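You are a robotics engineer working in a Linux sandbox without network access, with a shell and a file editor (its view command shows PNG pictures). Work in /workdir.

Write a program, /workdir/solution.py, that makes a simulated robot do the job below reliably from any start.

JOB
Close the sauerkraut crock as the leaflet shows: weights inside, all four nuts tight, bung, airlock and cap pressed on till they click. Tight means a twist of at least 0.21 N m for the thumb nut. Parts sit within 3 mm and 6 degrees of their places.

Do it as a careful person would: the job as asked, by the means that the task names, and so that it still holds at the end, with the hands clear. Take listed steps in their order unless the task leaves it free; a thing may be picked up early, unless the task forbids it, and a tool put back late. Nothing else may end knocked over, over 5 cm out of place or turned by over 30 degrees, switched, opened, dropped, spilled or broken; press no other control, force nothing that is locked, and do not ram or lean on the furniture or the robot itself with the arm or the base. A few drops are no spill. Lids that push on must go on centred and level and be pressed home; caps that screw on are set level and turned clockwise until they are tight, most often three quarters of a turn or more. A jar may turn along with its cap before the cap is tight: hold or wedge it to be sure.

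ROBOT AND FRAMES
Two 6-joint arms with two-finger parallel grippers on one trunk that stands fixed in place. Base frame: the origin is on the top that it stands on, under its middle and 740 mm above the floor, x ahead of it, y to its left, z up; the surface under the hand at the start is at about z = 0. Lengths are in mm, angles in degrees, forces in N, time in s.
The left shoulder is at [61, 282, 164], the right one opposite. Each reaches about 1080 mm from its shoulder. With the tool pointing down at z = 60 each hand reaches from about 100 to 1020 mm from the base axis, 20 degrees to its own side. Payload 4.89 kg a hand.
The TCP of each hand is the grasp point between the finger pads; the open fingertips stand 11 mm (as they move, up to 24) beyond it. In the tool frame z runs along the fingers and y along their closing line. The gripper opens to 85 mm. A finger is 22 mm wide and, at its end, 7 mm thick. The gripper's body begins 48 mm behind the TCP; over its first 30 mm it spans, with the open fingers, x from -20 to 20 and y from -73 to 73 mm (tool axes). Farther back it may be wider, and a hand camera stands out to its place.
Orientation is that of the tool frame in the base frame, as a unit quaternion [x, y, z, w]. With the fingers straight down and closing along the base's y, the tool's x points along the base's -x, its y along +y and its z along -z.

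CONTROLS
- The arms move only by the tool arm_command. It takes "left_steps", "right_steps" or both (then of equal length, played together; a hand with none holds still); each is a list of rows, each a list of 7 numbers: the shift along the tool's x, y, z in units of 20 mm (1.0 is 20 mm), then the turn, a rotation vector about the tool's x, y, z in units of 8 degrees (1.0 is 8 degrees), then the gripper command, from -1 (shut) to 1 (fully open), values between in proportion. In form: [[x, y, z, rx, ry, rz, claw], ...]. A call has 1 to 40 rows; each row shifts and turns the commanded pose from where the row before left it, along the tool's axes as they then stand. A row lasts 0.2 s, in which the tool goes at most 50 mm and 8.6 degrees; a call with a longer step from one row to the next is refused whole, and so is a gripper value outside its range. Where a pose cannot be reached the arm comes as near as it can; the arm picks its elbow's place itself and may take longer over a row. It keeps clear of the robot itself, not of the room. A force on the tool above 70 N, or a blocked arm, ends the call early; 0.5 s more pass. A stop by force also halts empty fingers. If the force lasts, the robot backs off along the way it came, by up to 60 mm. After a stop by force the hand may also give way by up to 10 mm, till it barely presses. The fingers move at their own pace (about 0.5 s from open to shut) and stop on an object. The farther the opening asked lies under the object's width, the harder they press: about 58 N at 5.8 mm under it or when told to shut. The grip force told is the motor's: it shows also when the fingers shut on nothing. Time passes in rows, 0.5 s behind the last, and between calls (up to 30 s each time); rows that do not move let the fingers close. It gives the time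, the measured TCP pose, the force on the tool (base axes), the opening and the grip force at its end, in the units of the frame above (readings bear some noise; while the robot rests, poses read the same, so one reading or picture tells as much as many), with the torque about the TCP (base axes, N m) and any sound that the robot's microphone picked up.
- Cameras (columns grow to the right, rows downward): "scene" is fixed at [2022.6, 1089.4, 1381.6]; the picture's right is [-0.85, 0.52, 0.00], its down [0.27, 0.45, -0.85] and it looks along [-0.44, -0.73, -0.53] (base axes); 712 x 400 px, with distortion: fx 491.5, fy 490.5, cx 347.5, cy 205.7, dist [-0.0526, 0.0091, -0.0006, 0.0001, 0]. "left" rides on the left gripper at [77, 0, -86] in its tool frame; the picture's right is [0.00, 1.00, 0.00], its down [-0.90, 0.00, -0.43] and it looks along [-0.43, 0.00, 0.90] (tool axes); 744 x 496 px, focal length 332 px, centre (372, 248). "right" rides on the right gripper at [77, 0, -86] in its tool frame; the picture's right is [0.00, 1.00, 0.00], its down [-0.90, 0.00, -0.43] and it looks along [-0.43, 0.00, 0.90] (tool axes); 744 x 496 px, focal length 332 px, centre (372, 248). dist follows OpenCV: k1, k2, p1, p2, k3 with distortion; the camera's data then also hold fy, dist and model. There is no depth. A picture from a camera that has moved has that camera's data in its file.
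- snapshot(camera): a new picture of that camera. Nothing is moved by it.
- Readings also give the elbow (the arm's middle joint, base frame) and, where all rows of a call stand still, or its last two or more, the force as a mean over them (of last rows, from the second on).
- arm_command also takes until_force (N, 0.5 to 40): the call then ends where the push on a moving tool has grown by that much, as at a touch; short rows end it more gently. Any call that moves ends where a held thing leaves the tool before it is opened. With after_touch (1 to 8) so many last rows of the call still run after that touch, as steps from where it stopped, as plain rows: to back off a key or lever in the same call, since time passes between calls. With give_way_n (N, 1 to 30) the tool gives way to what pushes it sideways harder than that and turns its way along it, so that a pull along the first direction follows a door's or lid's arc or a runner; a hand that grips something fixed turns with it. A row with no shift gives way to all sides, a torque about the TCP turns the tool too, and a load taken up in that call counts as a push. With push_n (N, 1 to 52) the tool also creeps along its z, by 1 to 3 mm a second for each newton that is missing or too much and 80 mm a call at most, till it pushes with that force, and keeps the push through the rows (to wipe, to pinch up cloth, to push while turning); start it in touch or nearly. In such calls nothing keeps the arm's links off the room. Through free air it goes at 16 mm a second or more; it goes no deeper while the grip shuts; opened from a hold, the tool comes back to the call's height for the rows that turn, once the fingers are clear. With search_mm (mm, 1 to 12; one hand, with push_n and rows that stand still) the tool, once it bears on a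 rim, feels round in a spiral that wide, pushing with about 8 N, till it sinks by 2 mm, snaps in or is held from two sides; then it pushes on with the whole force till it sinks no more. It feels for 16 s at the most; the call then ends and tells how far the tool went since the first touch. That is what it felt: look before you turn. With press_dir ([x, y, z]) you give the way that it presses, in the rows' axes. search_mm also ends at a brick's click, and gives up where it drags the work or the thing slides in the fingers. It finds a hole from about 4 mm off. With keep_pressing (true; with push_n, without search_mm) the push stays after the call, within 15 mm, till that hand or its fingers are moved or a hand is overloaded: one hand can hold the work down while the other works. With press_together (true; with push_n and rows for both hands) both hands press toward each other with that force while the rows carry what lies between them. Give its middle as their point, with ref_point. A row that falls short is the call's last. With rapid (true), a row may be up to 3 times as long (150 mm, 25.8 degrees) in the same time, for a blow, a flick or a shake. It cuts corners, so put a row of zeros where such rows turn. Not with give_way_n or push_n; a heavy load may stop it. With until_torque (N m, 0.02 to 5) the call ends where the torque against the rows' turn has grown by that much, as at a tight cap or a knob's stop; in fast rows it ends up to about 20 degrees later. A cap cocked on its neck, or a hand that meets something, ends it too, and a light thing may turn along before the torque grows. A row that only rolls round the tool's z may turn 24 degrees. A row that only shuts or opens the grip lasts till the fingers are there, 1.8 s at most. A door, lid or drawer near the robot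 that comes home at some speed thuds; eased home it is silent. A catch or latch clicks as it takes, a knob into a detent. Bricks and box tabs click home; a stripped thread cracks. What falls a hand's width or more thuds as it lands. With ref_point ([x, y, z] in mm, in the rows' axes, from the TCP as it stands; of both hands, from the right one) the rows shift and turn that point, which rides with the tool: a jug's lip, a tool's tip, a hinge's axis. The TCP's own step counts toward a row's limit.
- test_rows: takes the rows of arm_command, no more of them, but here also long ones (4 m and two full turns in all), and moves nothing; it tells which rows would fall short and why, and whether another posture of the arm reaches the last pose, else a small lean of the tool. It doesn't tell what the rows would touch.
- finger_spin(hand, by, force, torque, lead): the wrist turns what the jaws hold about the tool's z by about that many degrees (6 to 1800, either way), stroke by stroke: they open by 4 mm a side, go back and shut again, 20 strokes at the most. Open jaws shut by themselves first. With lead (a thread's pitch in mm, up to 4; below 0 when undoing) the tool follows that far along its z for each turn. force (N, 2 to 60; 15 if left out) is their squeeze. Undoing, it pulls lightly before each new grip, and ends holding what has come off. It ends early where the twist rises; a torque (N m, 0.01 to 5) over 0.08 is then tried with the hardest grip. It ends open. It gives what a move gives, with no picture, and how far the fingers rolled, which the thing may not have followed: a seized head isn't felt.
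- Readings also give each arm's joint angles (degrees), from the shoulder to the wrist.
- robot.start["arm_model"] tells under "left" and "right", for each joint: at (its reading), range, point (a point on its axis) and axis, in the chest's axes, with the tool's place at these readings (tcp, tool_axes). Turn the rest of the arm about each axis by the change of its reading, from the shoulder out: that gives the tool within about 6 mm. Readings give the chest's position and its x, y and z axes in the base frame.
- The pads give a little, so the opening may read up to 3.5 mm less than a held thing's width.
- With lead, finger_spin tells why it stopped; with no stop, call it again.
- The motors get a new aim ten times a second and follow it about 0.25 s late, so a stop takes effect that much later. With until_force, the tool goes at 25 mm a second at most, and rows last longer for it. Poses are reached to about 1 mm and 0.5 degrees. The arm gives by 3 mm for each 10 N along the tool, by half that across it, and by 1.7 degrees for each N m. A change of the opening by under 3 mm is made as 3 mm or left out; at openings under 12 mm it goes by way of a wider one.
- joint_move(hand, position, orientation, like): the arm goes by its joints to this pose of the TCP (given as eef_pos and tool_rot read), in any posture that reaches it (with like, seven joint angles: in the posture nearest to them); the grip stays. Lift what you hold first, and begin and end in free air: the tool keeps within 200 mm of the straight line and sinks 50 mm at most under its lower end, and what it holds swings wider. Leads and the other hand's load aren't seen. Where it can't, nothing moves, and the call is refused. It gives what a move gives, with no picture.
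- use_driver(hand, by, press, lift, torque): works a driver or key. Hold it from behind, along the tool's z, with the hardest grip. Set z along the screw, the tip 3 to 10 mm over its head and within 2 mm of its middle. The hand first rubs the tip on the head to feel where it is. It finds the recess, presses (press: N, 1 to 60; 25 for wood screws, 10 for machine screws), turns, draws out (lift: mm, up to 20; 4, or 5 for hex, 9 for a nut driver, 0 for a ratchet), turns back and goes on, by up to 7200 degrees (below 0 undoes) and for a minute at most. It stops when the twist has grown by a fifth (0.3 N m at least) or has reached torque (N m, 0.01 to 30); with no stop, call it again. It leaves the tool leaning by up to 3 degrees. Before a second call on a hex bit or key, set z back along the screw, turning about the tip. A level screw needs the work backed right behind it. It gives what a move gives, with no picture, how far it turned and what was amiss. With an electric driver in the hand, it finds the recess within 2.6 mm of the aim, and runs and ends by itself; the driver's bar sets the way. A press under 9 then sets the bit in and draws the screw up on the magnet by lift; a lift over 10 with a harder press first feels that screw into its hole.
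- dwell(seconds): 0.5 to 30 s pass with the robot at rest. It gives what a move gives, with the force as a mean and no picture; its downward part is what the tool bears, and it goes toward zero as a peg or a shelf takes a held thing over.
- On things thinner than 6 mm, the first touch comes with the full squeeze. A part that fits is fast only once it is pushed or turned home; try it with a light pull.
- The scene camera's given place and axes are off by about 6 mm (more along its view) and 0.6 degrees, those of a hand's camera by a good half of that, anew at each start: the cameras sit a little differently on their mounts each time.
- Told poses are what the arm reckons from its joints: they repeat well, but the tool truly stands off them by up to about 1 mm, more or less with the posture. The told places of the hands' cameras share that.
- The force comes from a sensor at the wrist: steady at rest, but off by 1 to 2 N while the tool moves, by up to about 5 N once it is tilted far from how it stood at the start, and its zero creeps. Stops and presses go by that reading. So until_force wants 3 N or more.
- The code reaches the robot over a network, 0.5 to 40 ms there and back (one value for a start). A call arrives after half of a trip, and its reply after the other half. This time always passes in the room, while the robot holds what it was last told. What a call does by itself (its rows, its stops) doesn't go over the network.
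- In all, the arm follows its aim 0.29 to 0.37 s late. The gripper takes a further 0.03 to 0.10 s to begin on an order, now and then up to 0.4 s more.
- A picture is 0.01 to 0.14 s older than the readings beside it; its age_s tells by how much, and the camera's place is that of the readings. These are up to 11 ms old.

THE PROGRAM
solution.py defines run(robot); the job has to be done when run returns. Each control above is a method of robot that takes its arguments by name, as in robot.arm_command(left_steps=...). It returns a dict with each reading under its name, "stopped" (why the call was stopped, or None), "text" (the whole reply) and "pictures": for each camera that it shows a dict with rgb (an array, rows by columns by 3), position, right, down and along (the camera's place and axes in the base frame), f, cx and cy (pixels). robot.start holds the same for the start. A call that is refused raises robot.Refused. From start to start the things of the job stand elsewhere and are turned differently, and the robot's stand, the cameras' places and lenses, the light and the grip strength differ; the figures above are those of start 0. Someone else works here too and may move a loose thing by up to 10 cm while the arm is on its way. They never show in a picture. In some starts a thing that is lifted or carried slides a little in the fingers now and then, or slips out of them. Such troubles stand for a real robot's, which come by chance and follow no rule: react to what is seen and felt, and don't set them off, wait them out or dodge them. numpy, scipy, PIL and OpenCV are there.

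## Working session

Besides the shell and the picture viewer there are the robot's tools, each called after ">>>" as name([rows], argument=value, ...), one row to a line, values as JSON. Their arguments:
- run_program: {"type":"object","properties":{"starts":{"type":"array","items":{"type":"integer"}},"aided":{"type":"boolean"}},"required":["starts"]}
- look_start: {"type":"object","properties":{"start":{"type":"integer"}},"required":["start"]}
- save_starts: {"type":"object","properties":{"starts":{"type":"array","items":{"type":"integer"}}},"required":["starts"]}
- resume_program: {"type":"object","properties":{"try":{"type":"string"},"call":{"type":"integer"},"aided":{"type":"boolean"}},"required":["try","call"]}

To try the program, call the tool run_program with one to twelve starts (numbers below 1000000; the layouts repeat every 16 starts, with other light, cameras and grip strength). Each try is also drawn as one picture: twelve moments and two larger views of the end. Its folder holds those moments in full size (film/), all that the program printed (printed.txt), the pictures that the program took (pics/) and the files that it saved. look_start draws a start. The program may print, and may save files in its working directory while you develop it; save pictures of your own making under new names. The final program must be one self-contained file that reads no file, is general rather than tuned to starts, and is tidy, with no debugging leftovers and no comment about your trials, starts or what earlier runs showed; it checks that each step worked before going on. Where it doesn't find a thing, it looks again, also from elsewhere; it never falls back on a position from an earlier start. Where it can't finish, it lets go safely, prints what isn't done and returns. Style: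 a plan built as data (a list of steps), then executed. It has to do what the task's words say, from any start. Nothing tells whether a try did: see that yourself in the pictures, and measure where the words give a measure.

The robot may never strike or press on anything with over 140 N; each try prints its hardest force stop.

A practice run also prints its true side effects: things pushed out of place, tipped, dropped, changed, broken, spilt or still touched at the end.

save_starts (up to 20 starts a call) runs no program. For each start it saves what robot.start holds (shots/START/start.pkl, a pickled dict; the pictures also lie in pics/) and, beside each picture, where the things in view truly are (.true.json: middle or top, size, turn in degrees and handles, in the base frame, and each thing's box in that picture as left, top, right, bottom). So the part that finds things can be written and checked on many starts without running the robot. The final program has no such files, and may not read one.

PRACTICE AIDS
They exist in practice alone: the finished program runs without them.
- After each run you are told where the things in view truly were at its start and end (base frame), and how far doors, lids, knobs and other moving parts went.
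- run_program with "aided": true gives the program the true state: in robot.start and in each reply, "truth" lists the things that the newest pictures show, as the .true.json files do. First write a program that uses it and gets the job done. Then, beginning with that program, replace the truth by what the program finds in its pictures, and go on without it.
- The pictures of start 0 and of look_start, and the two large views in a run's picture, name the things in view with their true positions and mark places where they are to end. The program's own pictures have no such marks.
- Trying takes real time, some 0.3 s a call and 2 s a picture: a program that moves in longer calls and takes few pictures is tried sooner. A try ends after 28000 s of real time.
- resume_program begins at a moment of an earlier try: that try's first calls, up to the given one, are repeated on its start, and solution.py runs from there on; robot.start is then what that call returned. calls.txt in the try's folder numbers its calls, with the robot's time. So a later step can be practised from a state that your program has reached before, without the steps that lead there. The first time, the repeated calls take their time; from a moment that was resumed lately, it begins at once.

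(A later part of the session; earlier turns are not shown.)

View /tmp/m1.png

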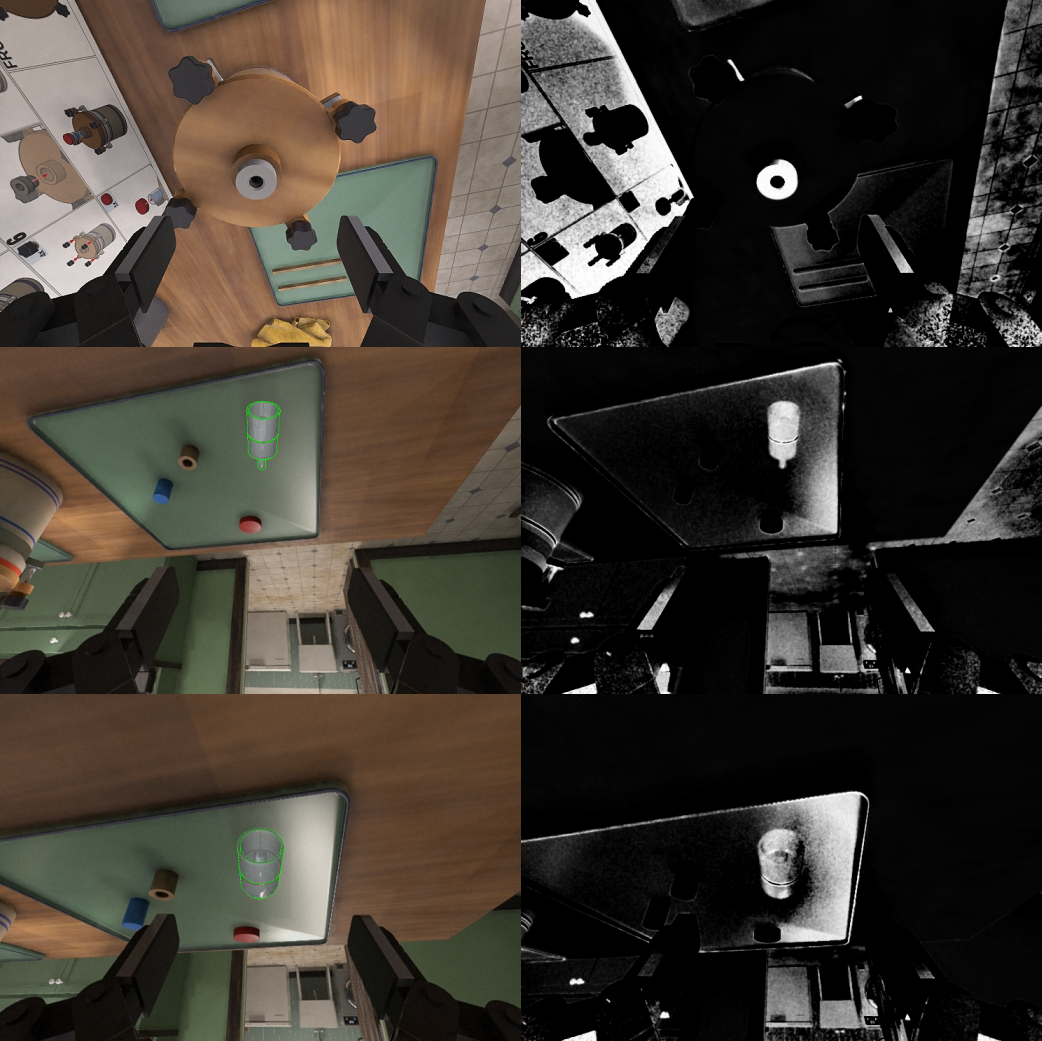

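```bash
cd /workdir; wc -l src/*.py; cat src/10_geometry.py src/20_shapes.py src/30_parts.py
```

```text
   99 src/10_geometry.py
  136 src/20_shapes.py
  155 src/30_parts.py
  172 src/40_fit.py
  163 src/45_find.py
  213 src/50_arm.py
  136 src/60_room.py
  492 src/70_job.py
   50 src/80_plan.py
 1616 total
import contextlib
import functools
import itertools
import operator
import re
from dataclasses import dataclass

import cv2
import numpy as np
from scipy import fft, ndimage
from scipy.spatial import cKDTree, distance
from scipy.spatial.transform import Rotation

# ---------------------------------------------------------------- geometry

X, Y, Z = np.eye(3)
first_of, score_of = operator.itemgetter(0), operator.attrgetter("score")


def unit(v):
    return v / np.maximum(np.linalg.norm(v, axis=-1, keepdims=True), 1e-12)


def turn(axis, degrees=1.0):
    """Rotation matrix of the rotation vector axis * degrees."""
    return Rotation.from_rotvec(np.radians(degrees) * np.asarray(axis, float)).as_matrix()


def rotvec(matrix):
    return np.degrees(Rotation.from_matrix(matrix).as_rotvec())


def angle(a, b):
    return float(np.degrees(np.arctan2(np.linalg.norm(np.cross(a, b)), np.dot(a, b))))


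def swing(a, b):
    """The smallest rotation that takes direction a to direction b."""
    axis = np.cross(a, b)
    if np.linalg.norm(axis) < 1e-9:
        axis = np.cross(a, X if abs(a[0]) < 0.9 else Y)
    return turn(unit(axis), angle(a, b))


def wrap(degrees, period=360.0):
    return (degrees + period / 2) % period - period / 2


def heading(degrees):
    return turn(Z, degrees)[:, 0]


class Pose:
    """A rigid frame: position p in mm and axes R (as columns)."""

    def __init__(self, p=(0, 0, 0), R=np.eye(3)):
        self.p, self.R = np.array(p, float), np.array(R, float)

    def __matmul__(self, other):
        return Pose(self.p + self.R @ other.p, self.R @ other.R)

    def __call__(self, points):
        return np.asarray(points, float) @ self.R.T + self.p

    def inv(self):
        return Pose(-self.R.T @ self.p, self.R.T)

    def shifted(self, by):
        return Pose(self.p + by, self.R)

    def nudged(self, twist):
        """Shifted by twist[:3] (mm) and turned about its own origin by twist[3:] (degrees)."""
        return Pose(self.p + twist[:3], turn(twist[3:]) @ self.R)

    def twist_to(self, other):
        return np.r_[other.p - self.p, rotvec(other.R @ self.R.T)]

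    @property
    def axis(self):
        return self.R[:, 2]

    @property
    def yaw(self):
        return float(np.degrees(np.arctan2(self.R[1, 0], self.R[0, 0])))

    @property
    def tilt(self):
        return angle(self.axis, Z)


def alike(a, b, within):
    """Whether two poses differ by less than so many mm and degrees."""
    return np.abs(a.twist_to(b)).max() < within


def upright(x, y, z, yaw=0.0):
    return Pose((x, y, z), turn(Z, yaw))


# ---------------------------------------------------------------- shapes

def circle(radius, at=(0, 0), lobes=0, depth=0.0):
    a = np.linspace(0, 2 * np.pi, int(np.clip(5 * radius, 24, 144)), endpoint=False)
    r = radius - depth * (1 - np.cos(lobes * a)) / 2
    return np.c_[r * np.cos(a), r * np.sin(a)] + at[:2]


def polygon(corners, step=1.5):
    corners = np.asarray(corners, float)
    sides = []
    for a, b in zip(corners, np.roll(corners, -1, 0)):
        n = max(1, round(np.linalg.norm(b - a) / step))
        sides.append(a + (np.arange(n)[:, None] + 0.5) / n * (b - a))
    return np.vstack(sides)


def box(x0, x1, y0, y1, yaw=0.0, step=1.5):
    return polygon([(x0, y0), (x1, y0), (x1, y1), (x0, y1)], step) @ turn(Z, yaw)[:2, :2].T


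def half_disc(radius, gap):
    a = np.linspace(np.arcsin(gap / radius), np.pi - np.arcsin(gap / radius), 100)
    return polygon(np.c_[radius * np.cos(a), radius * np.sin(a)])


def stack(outline, heights):
    return np.vstack([np.c_[outline, np.full(len(outline), z)] for z in heights])


class Shape:
    """A solid made of upright prisms (outline, foot, top), less holes bored from above."""

    CELL = 0.5

    def __init__(self, prisms, holes=()):
        reach = max(np.abs(outline).max() for outline, _, _ in prisms) + 2
        self.half = int(reach / self.CELL)
        self.foot = np.full((2 * self.half + 1,) * 2, np.inf, np.float32)
        self.top = -self.foot
        for outline, z0, z1 in prisms:
            cells = self._cells(outline)
            self.foot[cells] = np.minimum(self.foot[cells], z0)
            self.top[cells] = np.maximum(self.top[cells], z1)
        for outline, z0, _ in holes:
            self.top[self._cells(outline)] = z0
        self.core = cv2.dilate(self.foot, np.ones((3, 3))) + 0.2, cv2.erode(self.top, np.ones((3, 3))) - 0.2
        self.walls = [self._wall(*p) for p in prisms] + [self._wall(o[::-1], a, b) for o, a, b in holes]
        self.rims = np.concatenate([self._rim(wall, end) for wall in self.walls for end in (0, 1)], axis=1)
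        self.pieces = [stack(outline, heights) for outline, *heights in prisms]
        self.bounds = np.array([np.vstack(self.pieces).min(0), np.vstack(self.pieces).max(0)])
        tops = np.concatenate([self._rim(wall, 1) for wall in self.walls], axis=1)
        self.crown = tops[:, ~self.hides(tops[0], 1e4 * Z)]
        cells = 6 * np.argwhere((self.top > self.foot)[::6, ::6])
        self.skin = np.vstack([np.c_[(cells - self.half) * self.CELL, self.top[tuple(cells.T)]]]
                              + [stack(o, np.linspace(z0, z1, 2 + int((z1 - z0) / 3))) for o, z0, z1 in (*prisms, *holes)])
        self.middle = self.skin.mean(0)

    def _cells(self, outline):
        mask = np.zeros(self.foot.shape, np.uint8)
        cv2.fillPoly(mask, [np.int32((outline[:, ::-1] / self.CELL + self.half) * 16)], 1, shift=4)
        return mask > 0

    @staticmethod
    def _wall(outline, z0, z1):
        along = unit(np.roll(outline, -1, 0) - np.roll(outline, 1, 0))
        flat = np.zeros(len(outline))
        return np.c_[outline, flat], np.c_[along, flat], np.c_[along[:, 1], -along[:, 0], flat], z0, z1

    def _rim(self, wall, end):
        points, along, out, *heights = wall
        points = points + heights[end] * Z
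        within = points + (0.2 - 0.4 * end) * Z
        free = self.inside(within - 0.8 * out) & ~self.inside(within + 0.8 * out)
        return np.array([points[free], along[free]])

    def inside(self, points, well=False):
        foot, top = self.core if well else (self.foot, self.top)
        cell = np.clip(np.rint(points[..., :2] / self.CELL) + self.half, 0, 2 * self.half).astype(int)
        cell, z = (cell[..., 0], cell[..., 1]), points[..., 2]
        return (z > foot[cell]) & (z < top[cell])

    def hides(self, points, eye):
        """Whether the solid stands between each point and the eye, both in its own frame."""
        ray = unit(eye - points) + 1e-9
        cuts = (self.bounds[:, None] - points) / ray
        near = np.maximum(cuts.min(0).max(1), 1.0)
        far = np.minimum(cuts.max(0).min(1), np.linalg.norm(eye - points, axis=1))
        hit = near < far
        steps = near[hit, None] + (far - near)[hit, None] * np.linspace(0, 1, 40) ** 1.5
        hit[hit] = self.inside(points[hit, None] + steps[..., None] * ray[hit, None], well=True).any(1)
        return hit

    def contour(self, eye):
        """Points and directions of the edges that show from the eye, in the solid's own frame."""
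        points, along = [self.rims[0]], [self.rims[1]]
        for outline, _, out, z0, z1 in self.walls:
            facing = ((eye - outline) * out).sum(1) > 0
            ends = np.flatnonzero(facing != np.roll(facing, 1))
            heights = np.arange(z0 + 1, z1 - 0.5, 1.2)[:, None, None]
            side, outward = outline[ends] + heights * Z, 0.8 * out[ends]
            points.append(side[~self.inside(side + outward) & self.inside(side - outward)])
            along.append(np.tile(Z, (len(points[-1]), 1)))
        points, along = np.vstack(points), np.vstack(along)
        shown = ~self.hides(points, eye) & (np.abs((unit(eye - points) * along).sum(1)) < 0.97)
        return points[shown], along[shown]


class Lines:
    """Straight edges that always show, given by their ends."""

    def __init__(self, ends, step):
        ends = np.array(ends, float)
        counts = [2 + int(np.linalg.norm(b - a) / step) for a, b in ends]
        self.points = np.vstack([np.linspace(a, b, n) for (a, b), n in zip(ends, counts)])
        self.along = np.repeat(unit(ends[:, 1] - ends[:, 0]), counts, axis=0)

    def contour(self, eye):
        return self.points, self.along


class Board(Lines):
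    """A sloping sheet, given by the (x, z) of its foot and of its top."""

    def __init__(self, foot, top, half_width):
        corners = [(x, side * half_width, z) for (x, z), side in zip((foot, foot, top, top), (-1, 1, 1, -1))]
        super().__init__(list(zip(corners, np.roll(corners, -1, 0))), 4.0)
        self.crown = np.array([self.points, unit(self.along * [1, 1, 0])])
        self.crown[0, :, 2] = np.where(self.points[:, 2] > (foot[1] + top[1]) / 2, top[1], foot[1])
        self.skin = np.linspace(np.linspace(*corners[:2], 70), np.linspace(*corners[:1:-1], 70), 50).reshape(-1, 3)
        self.pieces, self.middle = [np.array(corners, float)], self.points.mean(0)

    def hides(self, points, eye):
        return np.zeros(len(points), bool)


# ---------------------------------------------------------------- the things on the table

TABLE = np.array([(250.0, -640.0), (760.0, 680.0)])
BACK_OF_TABLE = np.array([(90.0, -400.0), (400.0, 400.0)])
TRAY_FLOOR, SLATS = 4.0, 8.0
LABEL_HEIGHTS = (48, 66)
STUD_YAWS = (45, 225, 135, 315)
STUDS = [84.0 * heading(yaw) for yaw in STUD_YAWS]


@dataclass(frozen=True)
class Grip:
    """Where the pads take a part: they close across width, and reach down to one of the lows, best first."""
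    width: float
    lows: tuple
    leans: tuple = (0, 15, 30, 45, 60, 90)
    offset: float = 0.0
    spins: int = 12
    squeeze: float = 0.0

    @property
    def opening(self):
        return self.width + 10


@dataclass(frozen=True)
class Kind:
    """A kind of thing. It looks the same after a turn by period; rests are the tilts at which it can lie."""
    shape: object
    count: int = 1
    period: float = 0.0
    colour: str = ""
    rests: tuple = (0,)
    grip: Grip = None


KINDS = {
    "crock": Kind(Shape([(circle(65.5), 0, 120.5), (circle(72), 120.5, 130.3), (circle(58), 130.3, 134.3)]
                        + [(box(60, 91.3, -7.7, 7.7, yaw), 101, 111.5) for yaw in STUD_YAWS]
                        + [(circle(3, at), 111.5, 160) for at in STUDS], [(circle(56), 88, 134.3)]), period=90),
    "leaflet": Kind(Board((96, 5), (-56, 266), 210), period=360),
    "tray": Kind(Shape([(box(-164.5, 164.5, -159.5, 159.5, step=4), 0, 12)],
                       [(box(-160, 160, -155, 155, step=4), TRAY_FLOOR, 12)]), count=2, period=180),
    "stand": Kind(Shape([(circle(11), 0, 22)], [(circle(6), 0, 22)])),
    "weight": Kind(Shape([(half_disc(52.8, 2.2), 0, 17), (box(-19.7, 19.7, 16.3, 29.7), 17, 35)]),
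                   count=2, period=360, grip=Grip(14, (21,), (0, 15), offset=23, spins=1)),
    "gasket": Kind(Shape([(circle(71), 0, 7)], [(circle(60.7), 0, 7)]), grip=Grip(11, (1.5, 4.8), (0, 15), offset=66, spins=24)),
    "lid": Kind(Shape([(circle(73.2), 0, 12), (circle(20.8), 12, 30)] + [(circle(12, at), 0, 12) for at in STUDS]
                      + [(box(70, 80, -10.5, 10.5, yaw), 0, 12) for yaw in STUD_YAWS],
                      [(circle(12.1), 0, 30)] + [(circle(4, at), 0, 12) for at in STUDS]),
                period=90, grip=Grip(42, (15,), (0, 15, 30))),
    "cap": Kind(Shape([(circle(20.4), 0, 11.5)]), colour="red", rests=(0, 90), grip=Grip(41, (2.5,))),
    "float": Kind(Shape([(circle(11), 0, 31)]), colour="blue", rests=(0, 90), grip=Grip(22, (23,))),
    "nut": Kind(Shape([(circle(8.1), 0, 8.4), (circle(14.7, lobes=6, depth=2.8), 8.4, 20)]), count=4, period=60,
                colour="dark", rests=(0, 43, 90, 180), grip=Grip(30, (8,))),
    "cup": Kind(Shape([(circle(4.8), 0, 23.5), (circle(13.5), 23.5, 26), (circle(16.8), 26, 49), (circle(16.8), 50.4, 76)],
                      [(circle(14.7), 27, 76)]),
                colour="pale", rests=(90, 0), grip=Grip(34, (42, 30, 18), (0, 15, 30, 45, 60, 90, 120, 135, 150))),
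    "bung": Kind(Shape([(circle(11), 0, 13), (circle(16), 13, 23)], [(circle(5.2), 0, 23)]),
                 colour="pale", rests=(0, 68, 180), grip=Grip(32, (14,), squeeze=28)),
}


@dataclass(eq=False)
class Thing:
    """A thing where it was last seen, with how well the pictures bore that out."""
    kind: str
    pose: Pose
    score: float = 1.0

    @property
    def shape(self):
        return KINDS[self.kind].shape

    @property
    def body(self):
        return self.shape, self.pose

    @property
    def middle(self):
        return self.pose(self.shape.middle)


def gap(a, b):
    """The distance between the middles of two things, seen from above."""
    return np.linalg.norm((a.middle - b.middle)[:2])


def floor_under(point, things):
    """The height of the table or tray under a point."""
    trays = [thing for thing in things if thing.kind == "tray"]
    return TRAY_FLOOR * any(tray.shape.inside(tray.pose.inv()(np.r_[point[:2], 1.0])) for tray in trays)


def lying(shape, tilt, azimuth, at, floor):
    """The pose of a shape that rests on the floor with its middle over a point."""
    R = turn(Z, azimuth) @ turn(Y, tilt)
    lowest = (np.vstack(shape.pieces) @ R[2]).min()
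    return Pose(np.r_[at[:2] - (R @ shape.middle)[:2], floor - lowest], R)


# ---------------------------------------------------------------- the gripper

FULL_OPENING, PAD_HALF = 85.0, 11.0
PAD_EDGES = Lines([[(x0, side * y0, z0), (x1, side * y1, z1)] for side in (1, -1) for x0, y0, z0, x1, y1, z1 in (
    (11, 43.74, -24, 11, 43.74, 4), (11, 48.94, -24, 11, 48.94, 4), (11, 44.5, 6.8, 11, 48, 6.8),
    (11, 44.5, -27, 11, 48, -27), (-10.4, 42.2, -24, -10.4, 42.2, 4), (-5, 42.2, 9.7, 5, 42.2, 9.7))], 0.6)
SIDEWAYS = Pose(R=np.array([Y, Z, X]).T)


def finger_reach(width):
    """How far the fingertips stand beyond the TCP at this opening."""
    return np.sqrt(57.0 ** 2 - (width / 2 - 5.5) ** 2) - 32.6


@functools.cache
def gripper_shape(width):
    """What of the gripper can hide things from its camera; its frame in the tool's is SIDEWAYS."""
    half, tip = width / 2, finger_reach(width)
    prisms = [(polygon([(-42, -110), (42, -110), (42, -80), (20, -46), (-20, -46), (-42, -80)]), -21, 21)]
    link = [(half - 2, tip - 36), (half + 28, tip - 36), (76, -76), (4, -76)]
    for side in (1, -1):
        prisms += [(box(half - 0.5, half + 8.5, tip - 38, tip + 1) * [side, 1], -12, 12),
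                   (box(half + 7, half + 16, tip - 40, tip - 6) * [side, 1], -8, 8),
                   (polygon(link) * [side, 1], -20, 20)]
    return Shape(prisms)


@functools.cache
def gripper_balls(width):
    """Balls (x, y, z, radius) in the tool frame that cover the gripper, from its fingertips back."""
    half, tip = width / 2, finger_reach(width)
    balls = [(x, side * (half + y), tip - 2, 2) for x in (-9, 0, 9) for y in (2, 5.5) for side in (1, -1)]
    for side in (1, -1):
        balls += [(x, side * (half + 4), tip - z, 4.5) for x in (-7, 0, 7) for z in (8, 15, 22, 30)]
        balls += [(0, side * (half + 9), tip - z, 8) for z in (14, 22, 30)]
        for x in (-7, 7):
            balls += list(np.linspace((x, side * (half + 10), tip - 43, 13), (x, side * 12, -78, 13), 4))
            balls += list(np.linspace((x, side * (half + 22), tip - 49, 11), (x, side * 62, -74, 11), 5))
        balls += [(0, side * 22, -86, 23)]
    balls += [(0, 0, -68, 25), (0, 0, -118, 47), (0, 0, -140, 46), (0, 0, -165, 46), (0, 0, -190, 46)]
    balls += [(-43, 0, -93, 24), (-43, 0, -112, 24), (81, 0, -99, 29), (55, 0, -113, 17)]
    return np.array(balls, float)


def load_balls(part, hold):
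    """Points of a held part in the tool's frame, as balls without a radius."""
    points = hold.inv()(part.shape.skin[::len(part.shape.skin) // 90])
    return np.c_[points, np.zeros(len(points))]


def placed(balls, pose):
    return np.c_[pose(balls[:, :3]), balls[:, 3]]
```

```bash
cd /workdir; cat src/40_fit.py src/45_find.py
```

```text
# ---------------------------------------------------------------- pictures and edge fitting

def background(image):
    """What an image with values from 0 to 1 looks like without its small things."""
    return cv2.resize(cv2.medianBlur(np.uint8(250 * image[::4, ::4]), 45) / np.float32(250), image.shape[::-1])


class View:
    """One picture of a hand camera. mount is the correction of that camera's told place."""

    def __init__(self, picture, mount, tool, width):
        self.rgb = np.ascontiguousarray(picture["rgb"])
        self.tone = cv2.GaussianBlur(np.sqrt(self.rgb / np.float32(255)), (0, 0), 0.7)
        axes = np.array([picture["right"], picture["down"], picture["along"]]).T
        self.told = Pose(picture["position"], Rotation.from_matrix(axes).as_matrix())
        self.f, self.centre = picture["f"], np.array([picture["cx"], picture["cy"]]) - 0.5
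        self.mount, self.tool, self.width, self.load = mount, tool, width, []

    @property
    def camera(self):
        return self.told @ self.mount

    @property
    def hand(self):
        """The bodies of the gripper and of its load."""
        return [(gripper_shape(round(self.width)), self.tool @ SIDEWAYS), *self.load]

    def project(self, points):
        local = self.camera.inv()(points)
        return self.f * local[..., :2] / np.maximum(local[..., 2:], 1.0) + self.centre

    def cast(self, pixel, height):
        """Where the ray through a pixel meets the level plane at this height."""
        camera = self.camera
        ray = camera.R @ np.r_[(np.asarray(pixel) - self.centre) / self.f, 1.0]
        return camera.p + ray * (height - camera.p[2]) / ray[2]

    def shows(self, points, blockers=()):
        size = np.array(self.rgb.shape[1::-1])
        pixels = self.project(points)
        shown = ((pixels > 3) & (pixels < size - 4)).all(1)
        for shape, pose in blockers:
            back = pose.inv()
            shown &= ~shape.hides(back(points), back(self.camera.p))
        return shown

    def cover(self, bodies):
        """The pixels that these bodies cover."""
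        mask = np.zeros(self.rgb.shape[:2], np.uint8)
        for shape, pose in bodies:
            for piece in shape.pieces:
                cv2.fillConvexPoly(mask, cv2.convexHull(np.int32(self.project(pose(piece)).clip(-2e4, 2e4))), 1)
        return mask

    def colours(self):
        """For each colour of the small parts, how much each pixel looks like it."""
        red, green, blue = np.moveaxis(self.tone, 2, 0)
        light = (red + green + blue) / 3 + 0.01
        warm, cold = (red - green) / light, (blue - green) / light
        grey = np.exp(-((warm - 0.015) / 0.09) ** 2 - ((cold + 0.005) / 0.09) ** 2)
        grey = np.clip(1 - (1 - grey) / (1.02 - background(grey)), 0, 1)
        light = light / (background(light) + 0.01)
        return {"red": np.clip((warm + cold - 0.15) / 0.2, 0, 1), "blue": np.clip((cold - warm - 0.1) / 0.2, 0, 1),
                "dark": grey * np.clip((1.0 - light) / 0.12, 0, 1), "pale": grey * np.clip((light - 0.85) / 0.15, 0, 1)}

    def sample(self, image, pixels):
        pixels = np.float32(pixels)
        return cv2.remap(image, pixels[..., 0], pixels[..., 1], cv2.INTER_LINEAR, borderMode=cv2.BORDER_REPLICATE)

    def edges(self, shape, pose, reach, blockers=()):
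        """Seeks the picture's edge across each contour point of the shape, up to reach pixels (more when near).

        Gives the points, the change of their miss per mm of shift, the miss in pixels and the edge's strength.
        """
        points, along = shape.contour(pose.inv()(self.camera.p))
        points, along = pose(points), along @ pose.R.T
        shown = self.shows(points, blockers)
        points, along = points[shown], along[shown]
        if not len(points):
            return points, points, np.zeros(0), np.zeros(0)
        reach = 2 + round((reach - 2) * max(1.0, self.f / np.linalg.norm(points.mean(0) - self.camera.p)))
        pixels = self.project(points)
        along = unit(self.project(points + 0.1 * along) - pixels)
        across = np.c_[-along[:, 1], along[:, 0]]
        offsets = np.arange(-reach - 1.5, reach + 1.6, 0.5)
        line = pixels[:, None] + offsets[:, None] * across[:, None]
        profile = sum(self.sample(self.tone, line + k * along[:, None]) for k in (-1, 0, 1)) / 3
        step = np.linalg.norm(profile[:, 4:] - profile[:, :-4], axis=2)
        before, here, after, offsets = step[:, :-2], step[:, 1:-1], step[:, 2:], offsets[3:-3]
        peaks = here * ((here >= before) & (here > after))
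        best = np.arange(len(points)), (np.sqrt(peaks) * np.exp(-(offsets / reach) ** 2)).argmax(1)
        bend = np.minimum(before[best] - 2 * here[best] + after[best], -1e-6)
        miss = offsets[best[1]] + np.clip(0.25 * (before[best] - after[best]) / bend, -0.25, 0.25)
        slope = np.stack([((self.project(points + 0.1 * e) - pixels) * across).sum(1) for e in (X, Y, Z)], 1) * 10
        return points, slope, miss, np.clip(peaks[best] / 0.12, 0, 1)


def twist_rows(points, slope, about):
    """The change of the misses per mm of shift and per degree of turn about a point."""
    return np.c_[slope, np.radians(np.cross(points - about, slope))]


def robust_step(rows, miss, strength, scale, spread, strayed):
    """Least-squares step that discounts stray edges and keeps within spread of the first guess."""
    step = np.zeros(rows.shape[1])
    for _ in range(4):
        weight = strength / (1 + ((miss - rows @ step) / scale) ** 2) ** 2
        normal = rows.T @ (rows * weight[:, None]) + np.diag(1 / spread ** 2)
        step = np.linalg.solve(normal, rows.T @ (miss * weight) - strayed / spread ** 2)
    return step


def fit(shape, guess, views, spread, reaches, blockers=(), frame=Pose()):
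    """Moves a shape onto the edges in the views; gives its pose and the share of its contour that they bear out.

    spread tells how far it may shift and turn along the frame's axes.
    """
    spread, start = np.maximum(spread, 1e-3) / 3, frame.inv() @ guess
    local = start
    for reach in reaches:
        pose = frame @ local
        found = [view.edges(shape, pose, reach, [*view.hand, *blockers]) for view in views]
        points, slope, miss, strength = (np.concatenate(column) for column in zip(*found))
        if len(points) < 12:
            return pose, 0.0
        rows = twist_rows(frame.inv()(points), slope @ frame.R, local.p)
        step = robust_step(rows, miss, strength, max(reach / 2, 0.8), spread, start.twist_to(local))
        local = local.nudged(step)
    return frame @ local, float(np.mean(strength * np.exp(-(miss - rows @ step) ** 2 / 1.5)))


def plainest(plain, free):
    """Of two fits, the one with fewer freedoms, unless the other is clearly better."""
    return free if free[1] > plain[1] + 0.2 else plain


def calibrate(views, crock):
    """Finds how a camera truly sits, from its own open fingers and the crock seen from several sides."""
    mount = views[0].mount
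    spread = np.array([8, 8, 12, 0.6, 0.6, 0.6, 10, 10, 1e-3, 1e-3, 1e-3, 10])
    for reach in (5, 4, 3, 3, 2, 2, 2):
        rows, misses, strengths = [], [], []
        for view in views:
            view.mount = mount
            for shape, pose, blockers in ((PAD_EDGES, view.tool, []), (KINDS["crock"].shape, crock, view.hand)):
                points, slope, miss, strength = view.edges(shape, pose, reach, blockers)
                by_camera = -twist_rows(view.told.inv()(points), slope @ view.told.R, mount.p)
                rows.append(np.c_[by_camera, twist_rows(points, slope, crock.p) * (pose is crock)])
                misses.append(miss)
                strengths.append(strength)
        step = robust_step(np.vstack(rows), np.concatenate(misses), np.concatenate(strengths),
                           max(reach / 2, 0.8), spread, np.r_[Pose().twist_to(mount), np.zeros(6)])
        mount, crock = mount.nudged(step[:6]), crock.nudged(step[6:])
    return mount, crock


def mount_from_fingers(view):
    """A first correction of a camera's place, from its open fingers alone."""
    view.mount, best = Pose(), (-1.0, None)
    for shift in itertools.product((-4, 0, 4), (-4, 0, 4), (-7, 0, 7)):
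        view.mount = Pose(shift)
        for reach in (10, 7, 5, 3, 2, 2):
            _, slope, miss, strength = view.edges(PAD_EDGES, view.tool, reach)
            rows = -slope @ view.told.R
            step = robust_step(rows, miss, strength, max(reach / 2, 1.0), np.full(3, 10.0), view.mount.p)
            view.mount = view.mount.shifted(step)
        best = max(best, (np.sum(strength * np.exp(-miss ** 2 / 3)), view.mount), key=lambda pair: pair[0])
    view.mount = best[1]
    return view.mount


# ---------------------------------------------------------------- finding things

FLAT = np.array([10, 10, 0, 0, 0, 10.0])
LOOSE = np.array([10, 10, 4, 12, 12, 30.0])
REACHES = (8, 6, 4, 3, 2, 2)
SURE, CLEAR = 0.3, 0.45


class Overhead:
    """Views laid onto level planes and merged, as if an area were seen from straight above."""

    CELL = 2.0

    def __init__(self, views, area, blockers):
        self.views, self.corner = views, area[0]
        self.grid = area[0] + self.CELL * np.moveaxis(np.indices(np.int32((area[1] - area[0]) / self.CELL)), 0, 2)
        self.masks = [np.float32(1 - cv2.dilate(view.cover([*view.hand, *blockers]), np.ones((5, 5)))) for view in views]

    def merge(self, height, measure):
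        """The mean over the views of measure(view, lay), where lay puts an image onto the plane at this height."""
        total, weights = 0.0, 2e-7
        for view, mask in zip(self.views, self.masks):
            camera = view.camera
            x, y, z = np.r_[self.corner, height] - camera.p
            lens = np.array([[view.f, 0, view.centre[0]], [0, view.f, view.centre[1]], [0, 0, 1]])
            warp = lens @ camera.R.T @ np.array([[0, self.CELL, x], [self.CELL, 0, y], [0, 0, z]])
            lay = functools.partial(cv2.warpPerspective, M=warp, dsize=self.grid.shape[1::-1],
                                    flags=cv2.INTER_LINEAR | cv2.WARP_INVERSE_MAP)
            away = self.grid - camera.p[:2]
            ahead = away @ camera.axis[:2] + z * camera.axis[2] > 0
            weight = cv2.erode(lay(mask), np.ones((3, 3))) * ahead / ((away ** 2).sum(2) + z * z)
            total, weights = total + weight * measure(view, lay), weights + weight
        return total / weights

    def edges(self, height):
        """The edges on a plane, as complex numbers with their strength and twice their direction."""
        def measure(view, lay):
            tone = lay(view.tone)
            field = ((cv2.Sobel(tone, -1, 0, 1) + 1j * cv2.Sobel(tone, -1, 1, 0)) ** 2).sum(2)
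            return field / (np.abs(field) + 0.06)
        return self.merge(height, measure)

    def peaks(self, response, count, share, apart=14):
        """The cells of the count highest peaks, and of those that come close to them."""
        cells = np.argwhere((response == ndimage.maximum_filter(response, int(apart / self.CELL) * 2 + 1)) & (response > 0.1))
        cells = sorted(map(tuple, cells), key=lambda cell: -response[cell])[:count + 4]
        return [cell for cell in cells if response[cell] > share * response[cells[:count][-1]]]

    def by_outline(self, kind, floor):
        """Upright poses at which the edges match the kind's outline from above."""
        points, along = kind.shape.crown
        levels = 4 * np.round(points[:, 2] / 4)
        size = [fft.next_fast_len(n + int(np.abs(points[:, :2]).max() / self.CELL)) for n in self.grid.shape[:2]]
        spectra = {level: fft.fft2(np.complex64(self.edges(floor + points[levels == level, 2].mean())), size)
                   for level in set(levels) if np.mean(levels == level) > 0.08}
        yaws = np.arange(0, kind.period or 1, np.degrees(5 / np.linalg.norm(points[:, :2], axis=1).max()))
        responses = []
        for yaw in yaws:
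            R, total = turn(Z, yaw)[:2], 0
            cells, normals = np.int32(np.rint(points @ R.T / self.CELL)) % size, (along @ R.T @ [1j, -1]) ** 2
            for level, spectrum in spectra.items():
                stamp = np.zeros(size, np.complex64)
                np.add.at(stamp, tuple(cells[levels == level].T), normals[levels == level])
                total = total + spectrum * fft.fft2(stamp).conj()
            responses.append(cv2.GaussianBlur(fft.ifft2(total).real[:self.grid.shape[0], :self.grid.shape[1]], (0, 0), 0.7))
        responses = np.array(responses) / len(points)
        return [upright(*self.grid[cell], floor, yaws[responses[(..., *cell)].argmax()])
                for cell in self.peaks(responses.max(0), kind.count, 0.75)]

    def by_colour(self, kind, height):
        """Points at which a blot of the kind's colour stands out."""
        blots = self.merge(height, lambda view, lay: lay(view.colours[kind.colour]))
        radius = np.ptp(kind.shape.bounds, axis=0).max() / 2 / self.CELL
        response = ndimage.gaussian_filter(blots, 0.5 * radius) - ndimage.gaussian_filter(blots, 2 * radius)
        return [self.grid[cell] for cell in self.peaks(response, kind.count, 0.25)]


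def best_views(views, point, blockers, count=4):
    """The nearest views that show a point."""
    showing = [view for view in views if view.shows(point[None], [*view.hand, *blockers])[0]]
    return sorted(showing, key=lambda view: np.linalg.norm(view.camera.p - point))[:count]


def colour_share(kind, pose, views, blockers):
    """How much of what shows of a part at this pose has the part's colour."""
    points = pose(kind.shape.middle + 0.8 * (kind.shape.skin[::12] - kind.shape.middle))
    shares = [view.sample(view.colours[kind.colour], view.project(points)[None])[0][view.shows(points, [*view.hand, *blockers])]
              for view in views]
    return float(np.sum(np.concatenate(shares)) / max(sum(map(len, shares)), len(points) / 2))


def refit(name, guess, views, spread, blockers, reaches=REACHES, frame=Pose()):
    """The thing as the views show it near a guess; its score counts both edges and colour."""
    kind = KINDS[name]
    pose, score = fit(kind.shape, guess, views, spread, reaches, blockers, frame)
    if kind.colour and score:
        score *= min(1.0, colour_share(kind, pose, views, blockers) / 0.4)
    return Thing(name, pose, score)


def settle(name, guesses, views, blockers, spread=FLAT):
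    """The best of several resting poses, fitted; it leaves its resting tilt and height only where that shows clearly."""
    rough = sorted((refit(name, guess, views, spread, blockers, (7, 5, 3)) for guess in guesses), key=score_of)
    flat = max((refit(name, thing.pose, views, spread, blockers) for thing in rough[-3:]), key=score_of)
    free = refit(name, flat.pose, views, LOOSE, blockers) if KINDS[name].grip else flat
    return free if free.score > flat.score + 0.1 and not alike(free.pose, flat.pose, 4) else flat


def square(middle, half):
    return middle[:2] + [[-half], [half]]


def solids(things):
    """The bodies of those things that can hide others."""
    return [thing.body for thing in things if thing.kind not in ("tray", "gasket")]


def find(name, views, known, area=TABLE, floor=None, upon=()):
    """The things of a kind that the views show in an area, beside the known things or upon those others."""
    kind, blockers = KINDS[name], solids([*known, *upon])
    overhead = Overhead(views, area, solids(known))
    level = floor if floor is not None else TRAY_FLOOR * (name not in ("crock", "leaflet", "tray"))
    found = []
    if kind.colour:
        heights = {tilt: lying(kind.shape, tilt, 0, Z, level)(kind.shape.middle)[2] for tilt in kind.rests}
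        for _, tilts in itertools.groupby(kind.rests, lambda tilt: round((heights[tilt] - heights[0]) / 25)):
            tilts = list(tilts)
            for spot in overhead.by_colour(kind, heights[tilts[0]]):
                ground = floor_under(spot, known) if floor is None else floor
                found.append([lying(kind.shape, tilt, azimuth, spot, ground) for tilt in tilts
                              for azimuth in (range(0, 360, 30) if tilt % 180 else range(0, kind.period or 1, 20))])
    else:
        for guess in overhead.by_outline(kind, level):
            ground = floor_under(guess.p, known) if floor is None and level else level
            found.append([guess.shifted((ground - level + lift) * Z) for lift in ((0, SLATS) if name == "gasket" else (0,))])
    found = [(guesses, best_views(views, guesses[0](kind.shape.middle), blockers * bool(kind.colour))) for guesses in found]
    return [settle(name, guesses, near, blockers) for guesses, near in found if near]


def label_side(crock, views):
    """The crock's pose, turned so that its label is on its -y side; the letters show as upright edges."""
    def lettering(pose):
        wall = pose([[66 * heading(yaw) + z * Z for yaw in range(-115, -64)] for z in range(*LABEL_HEIGHTS, 2)])
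        view = max(views, key=lambda view: unit(view.camera.p - pose.p) @ pose.R @ -Y)
        return np.median(np.abs(np.diff(view.sample(view.tone, view.project(wall)).mean(2), axis=1)).mean(1))
    return max((crock @ upright(0, 0, 0, yaw) for yaw in range(0, 360, 90)), key=lettering)


def choose(candidates, known):
    """The likeliest candidates that are neither too many of their kind nor in another thing's place."""
    def merit(thing):
        away = min((gap(thing, home) for home in known if home.kind in ("tray", "crock")), default=0.0)
        return thing.score - max(0.0, away - 200) / 1000

    chosen = list(known)
    for thing in sorted(candidates, key=merit, reverse=True):
        rivals = [other for other in chosen if other.kind == thing.kind or KINDS[other.kind].colour and KINDS[thing.kind].colour]
        if (thing.score > SURE and sum(other.kind == thing.kind for other in rivals) < KINDS[thing.kind].count
                and all(gap(thing, other) > 20 for other in rivals)):
            chosen.append(thing)
    return chosen[len(known):]
```

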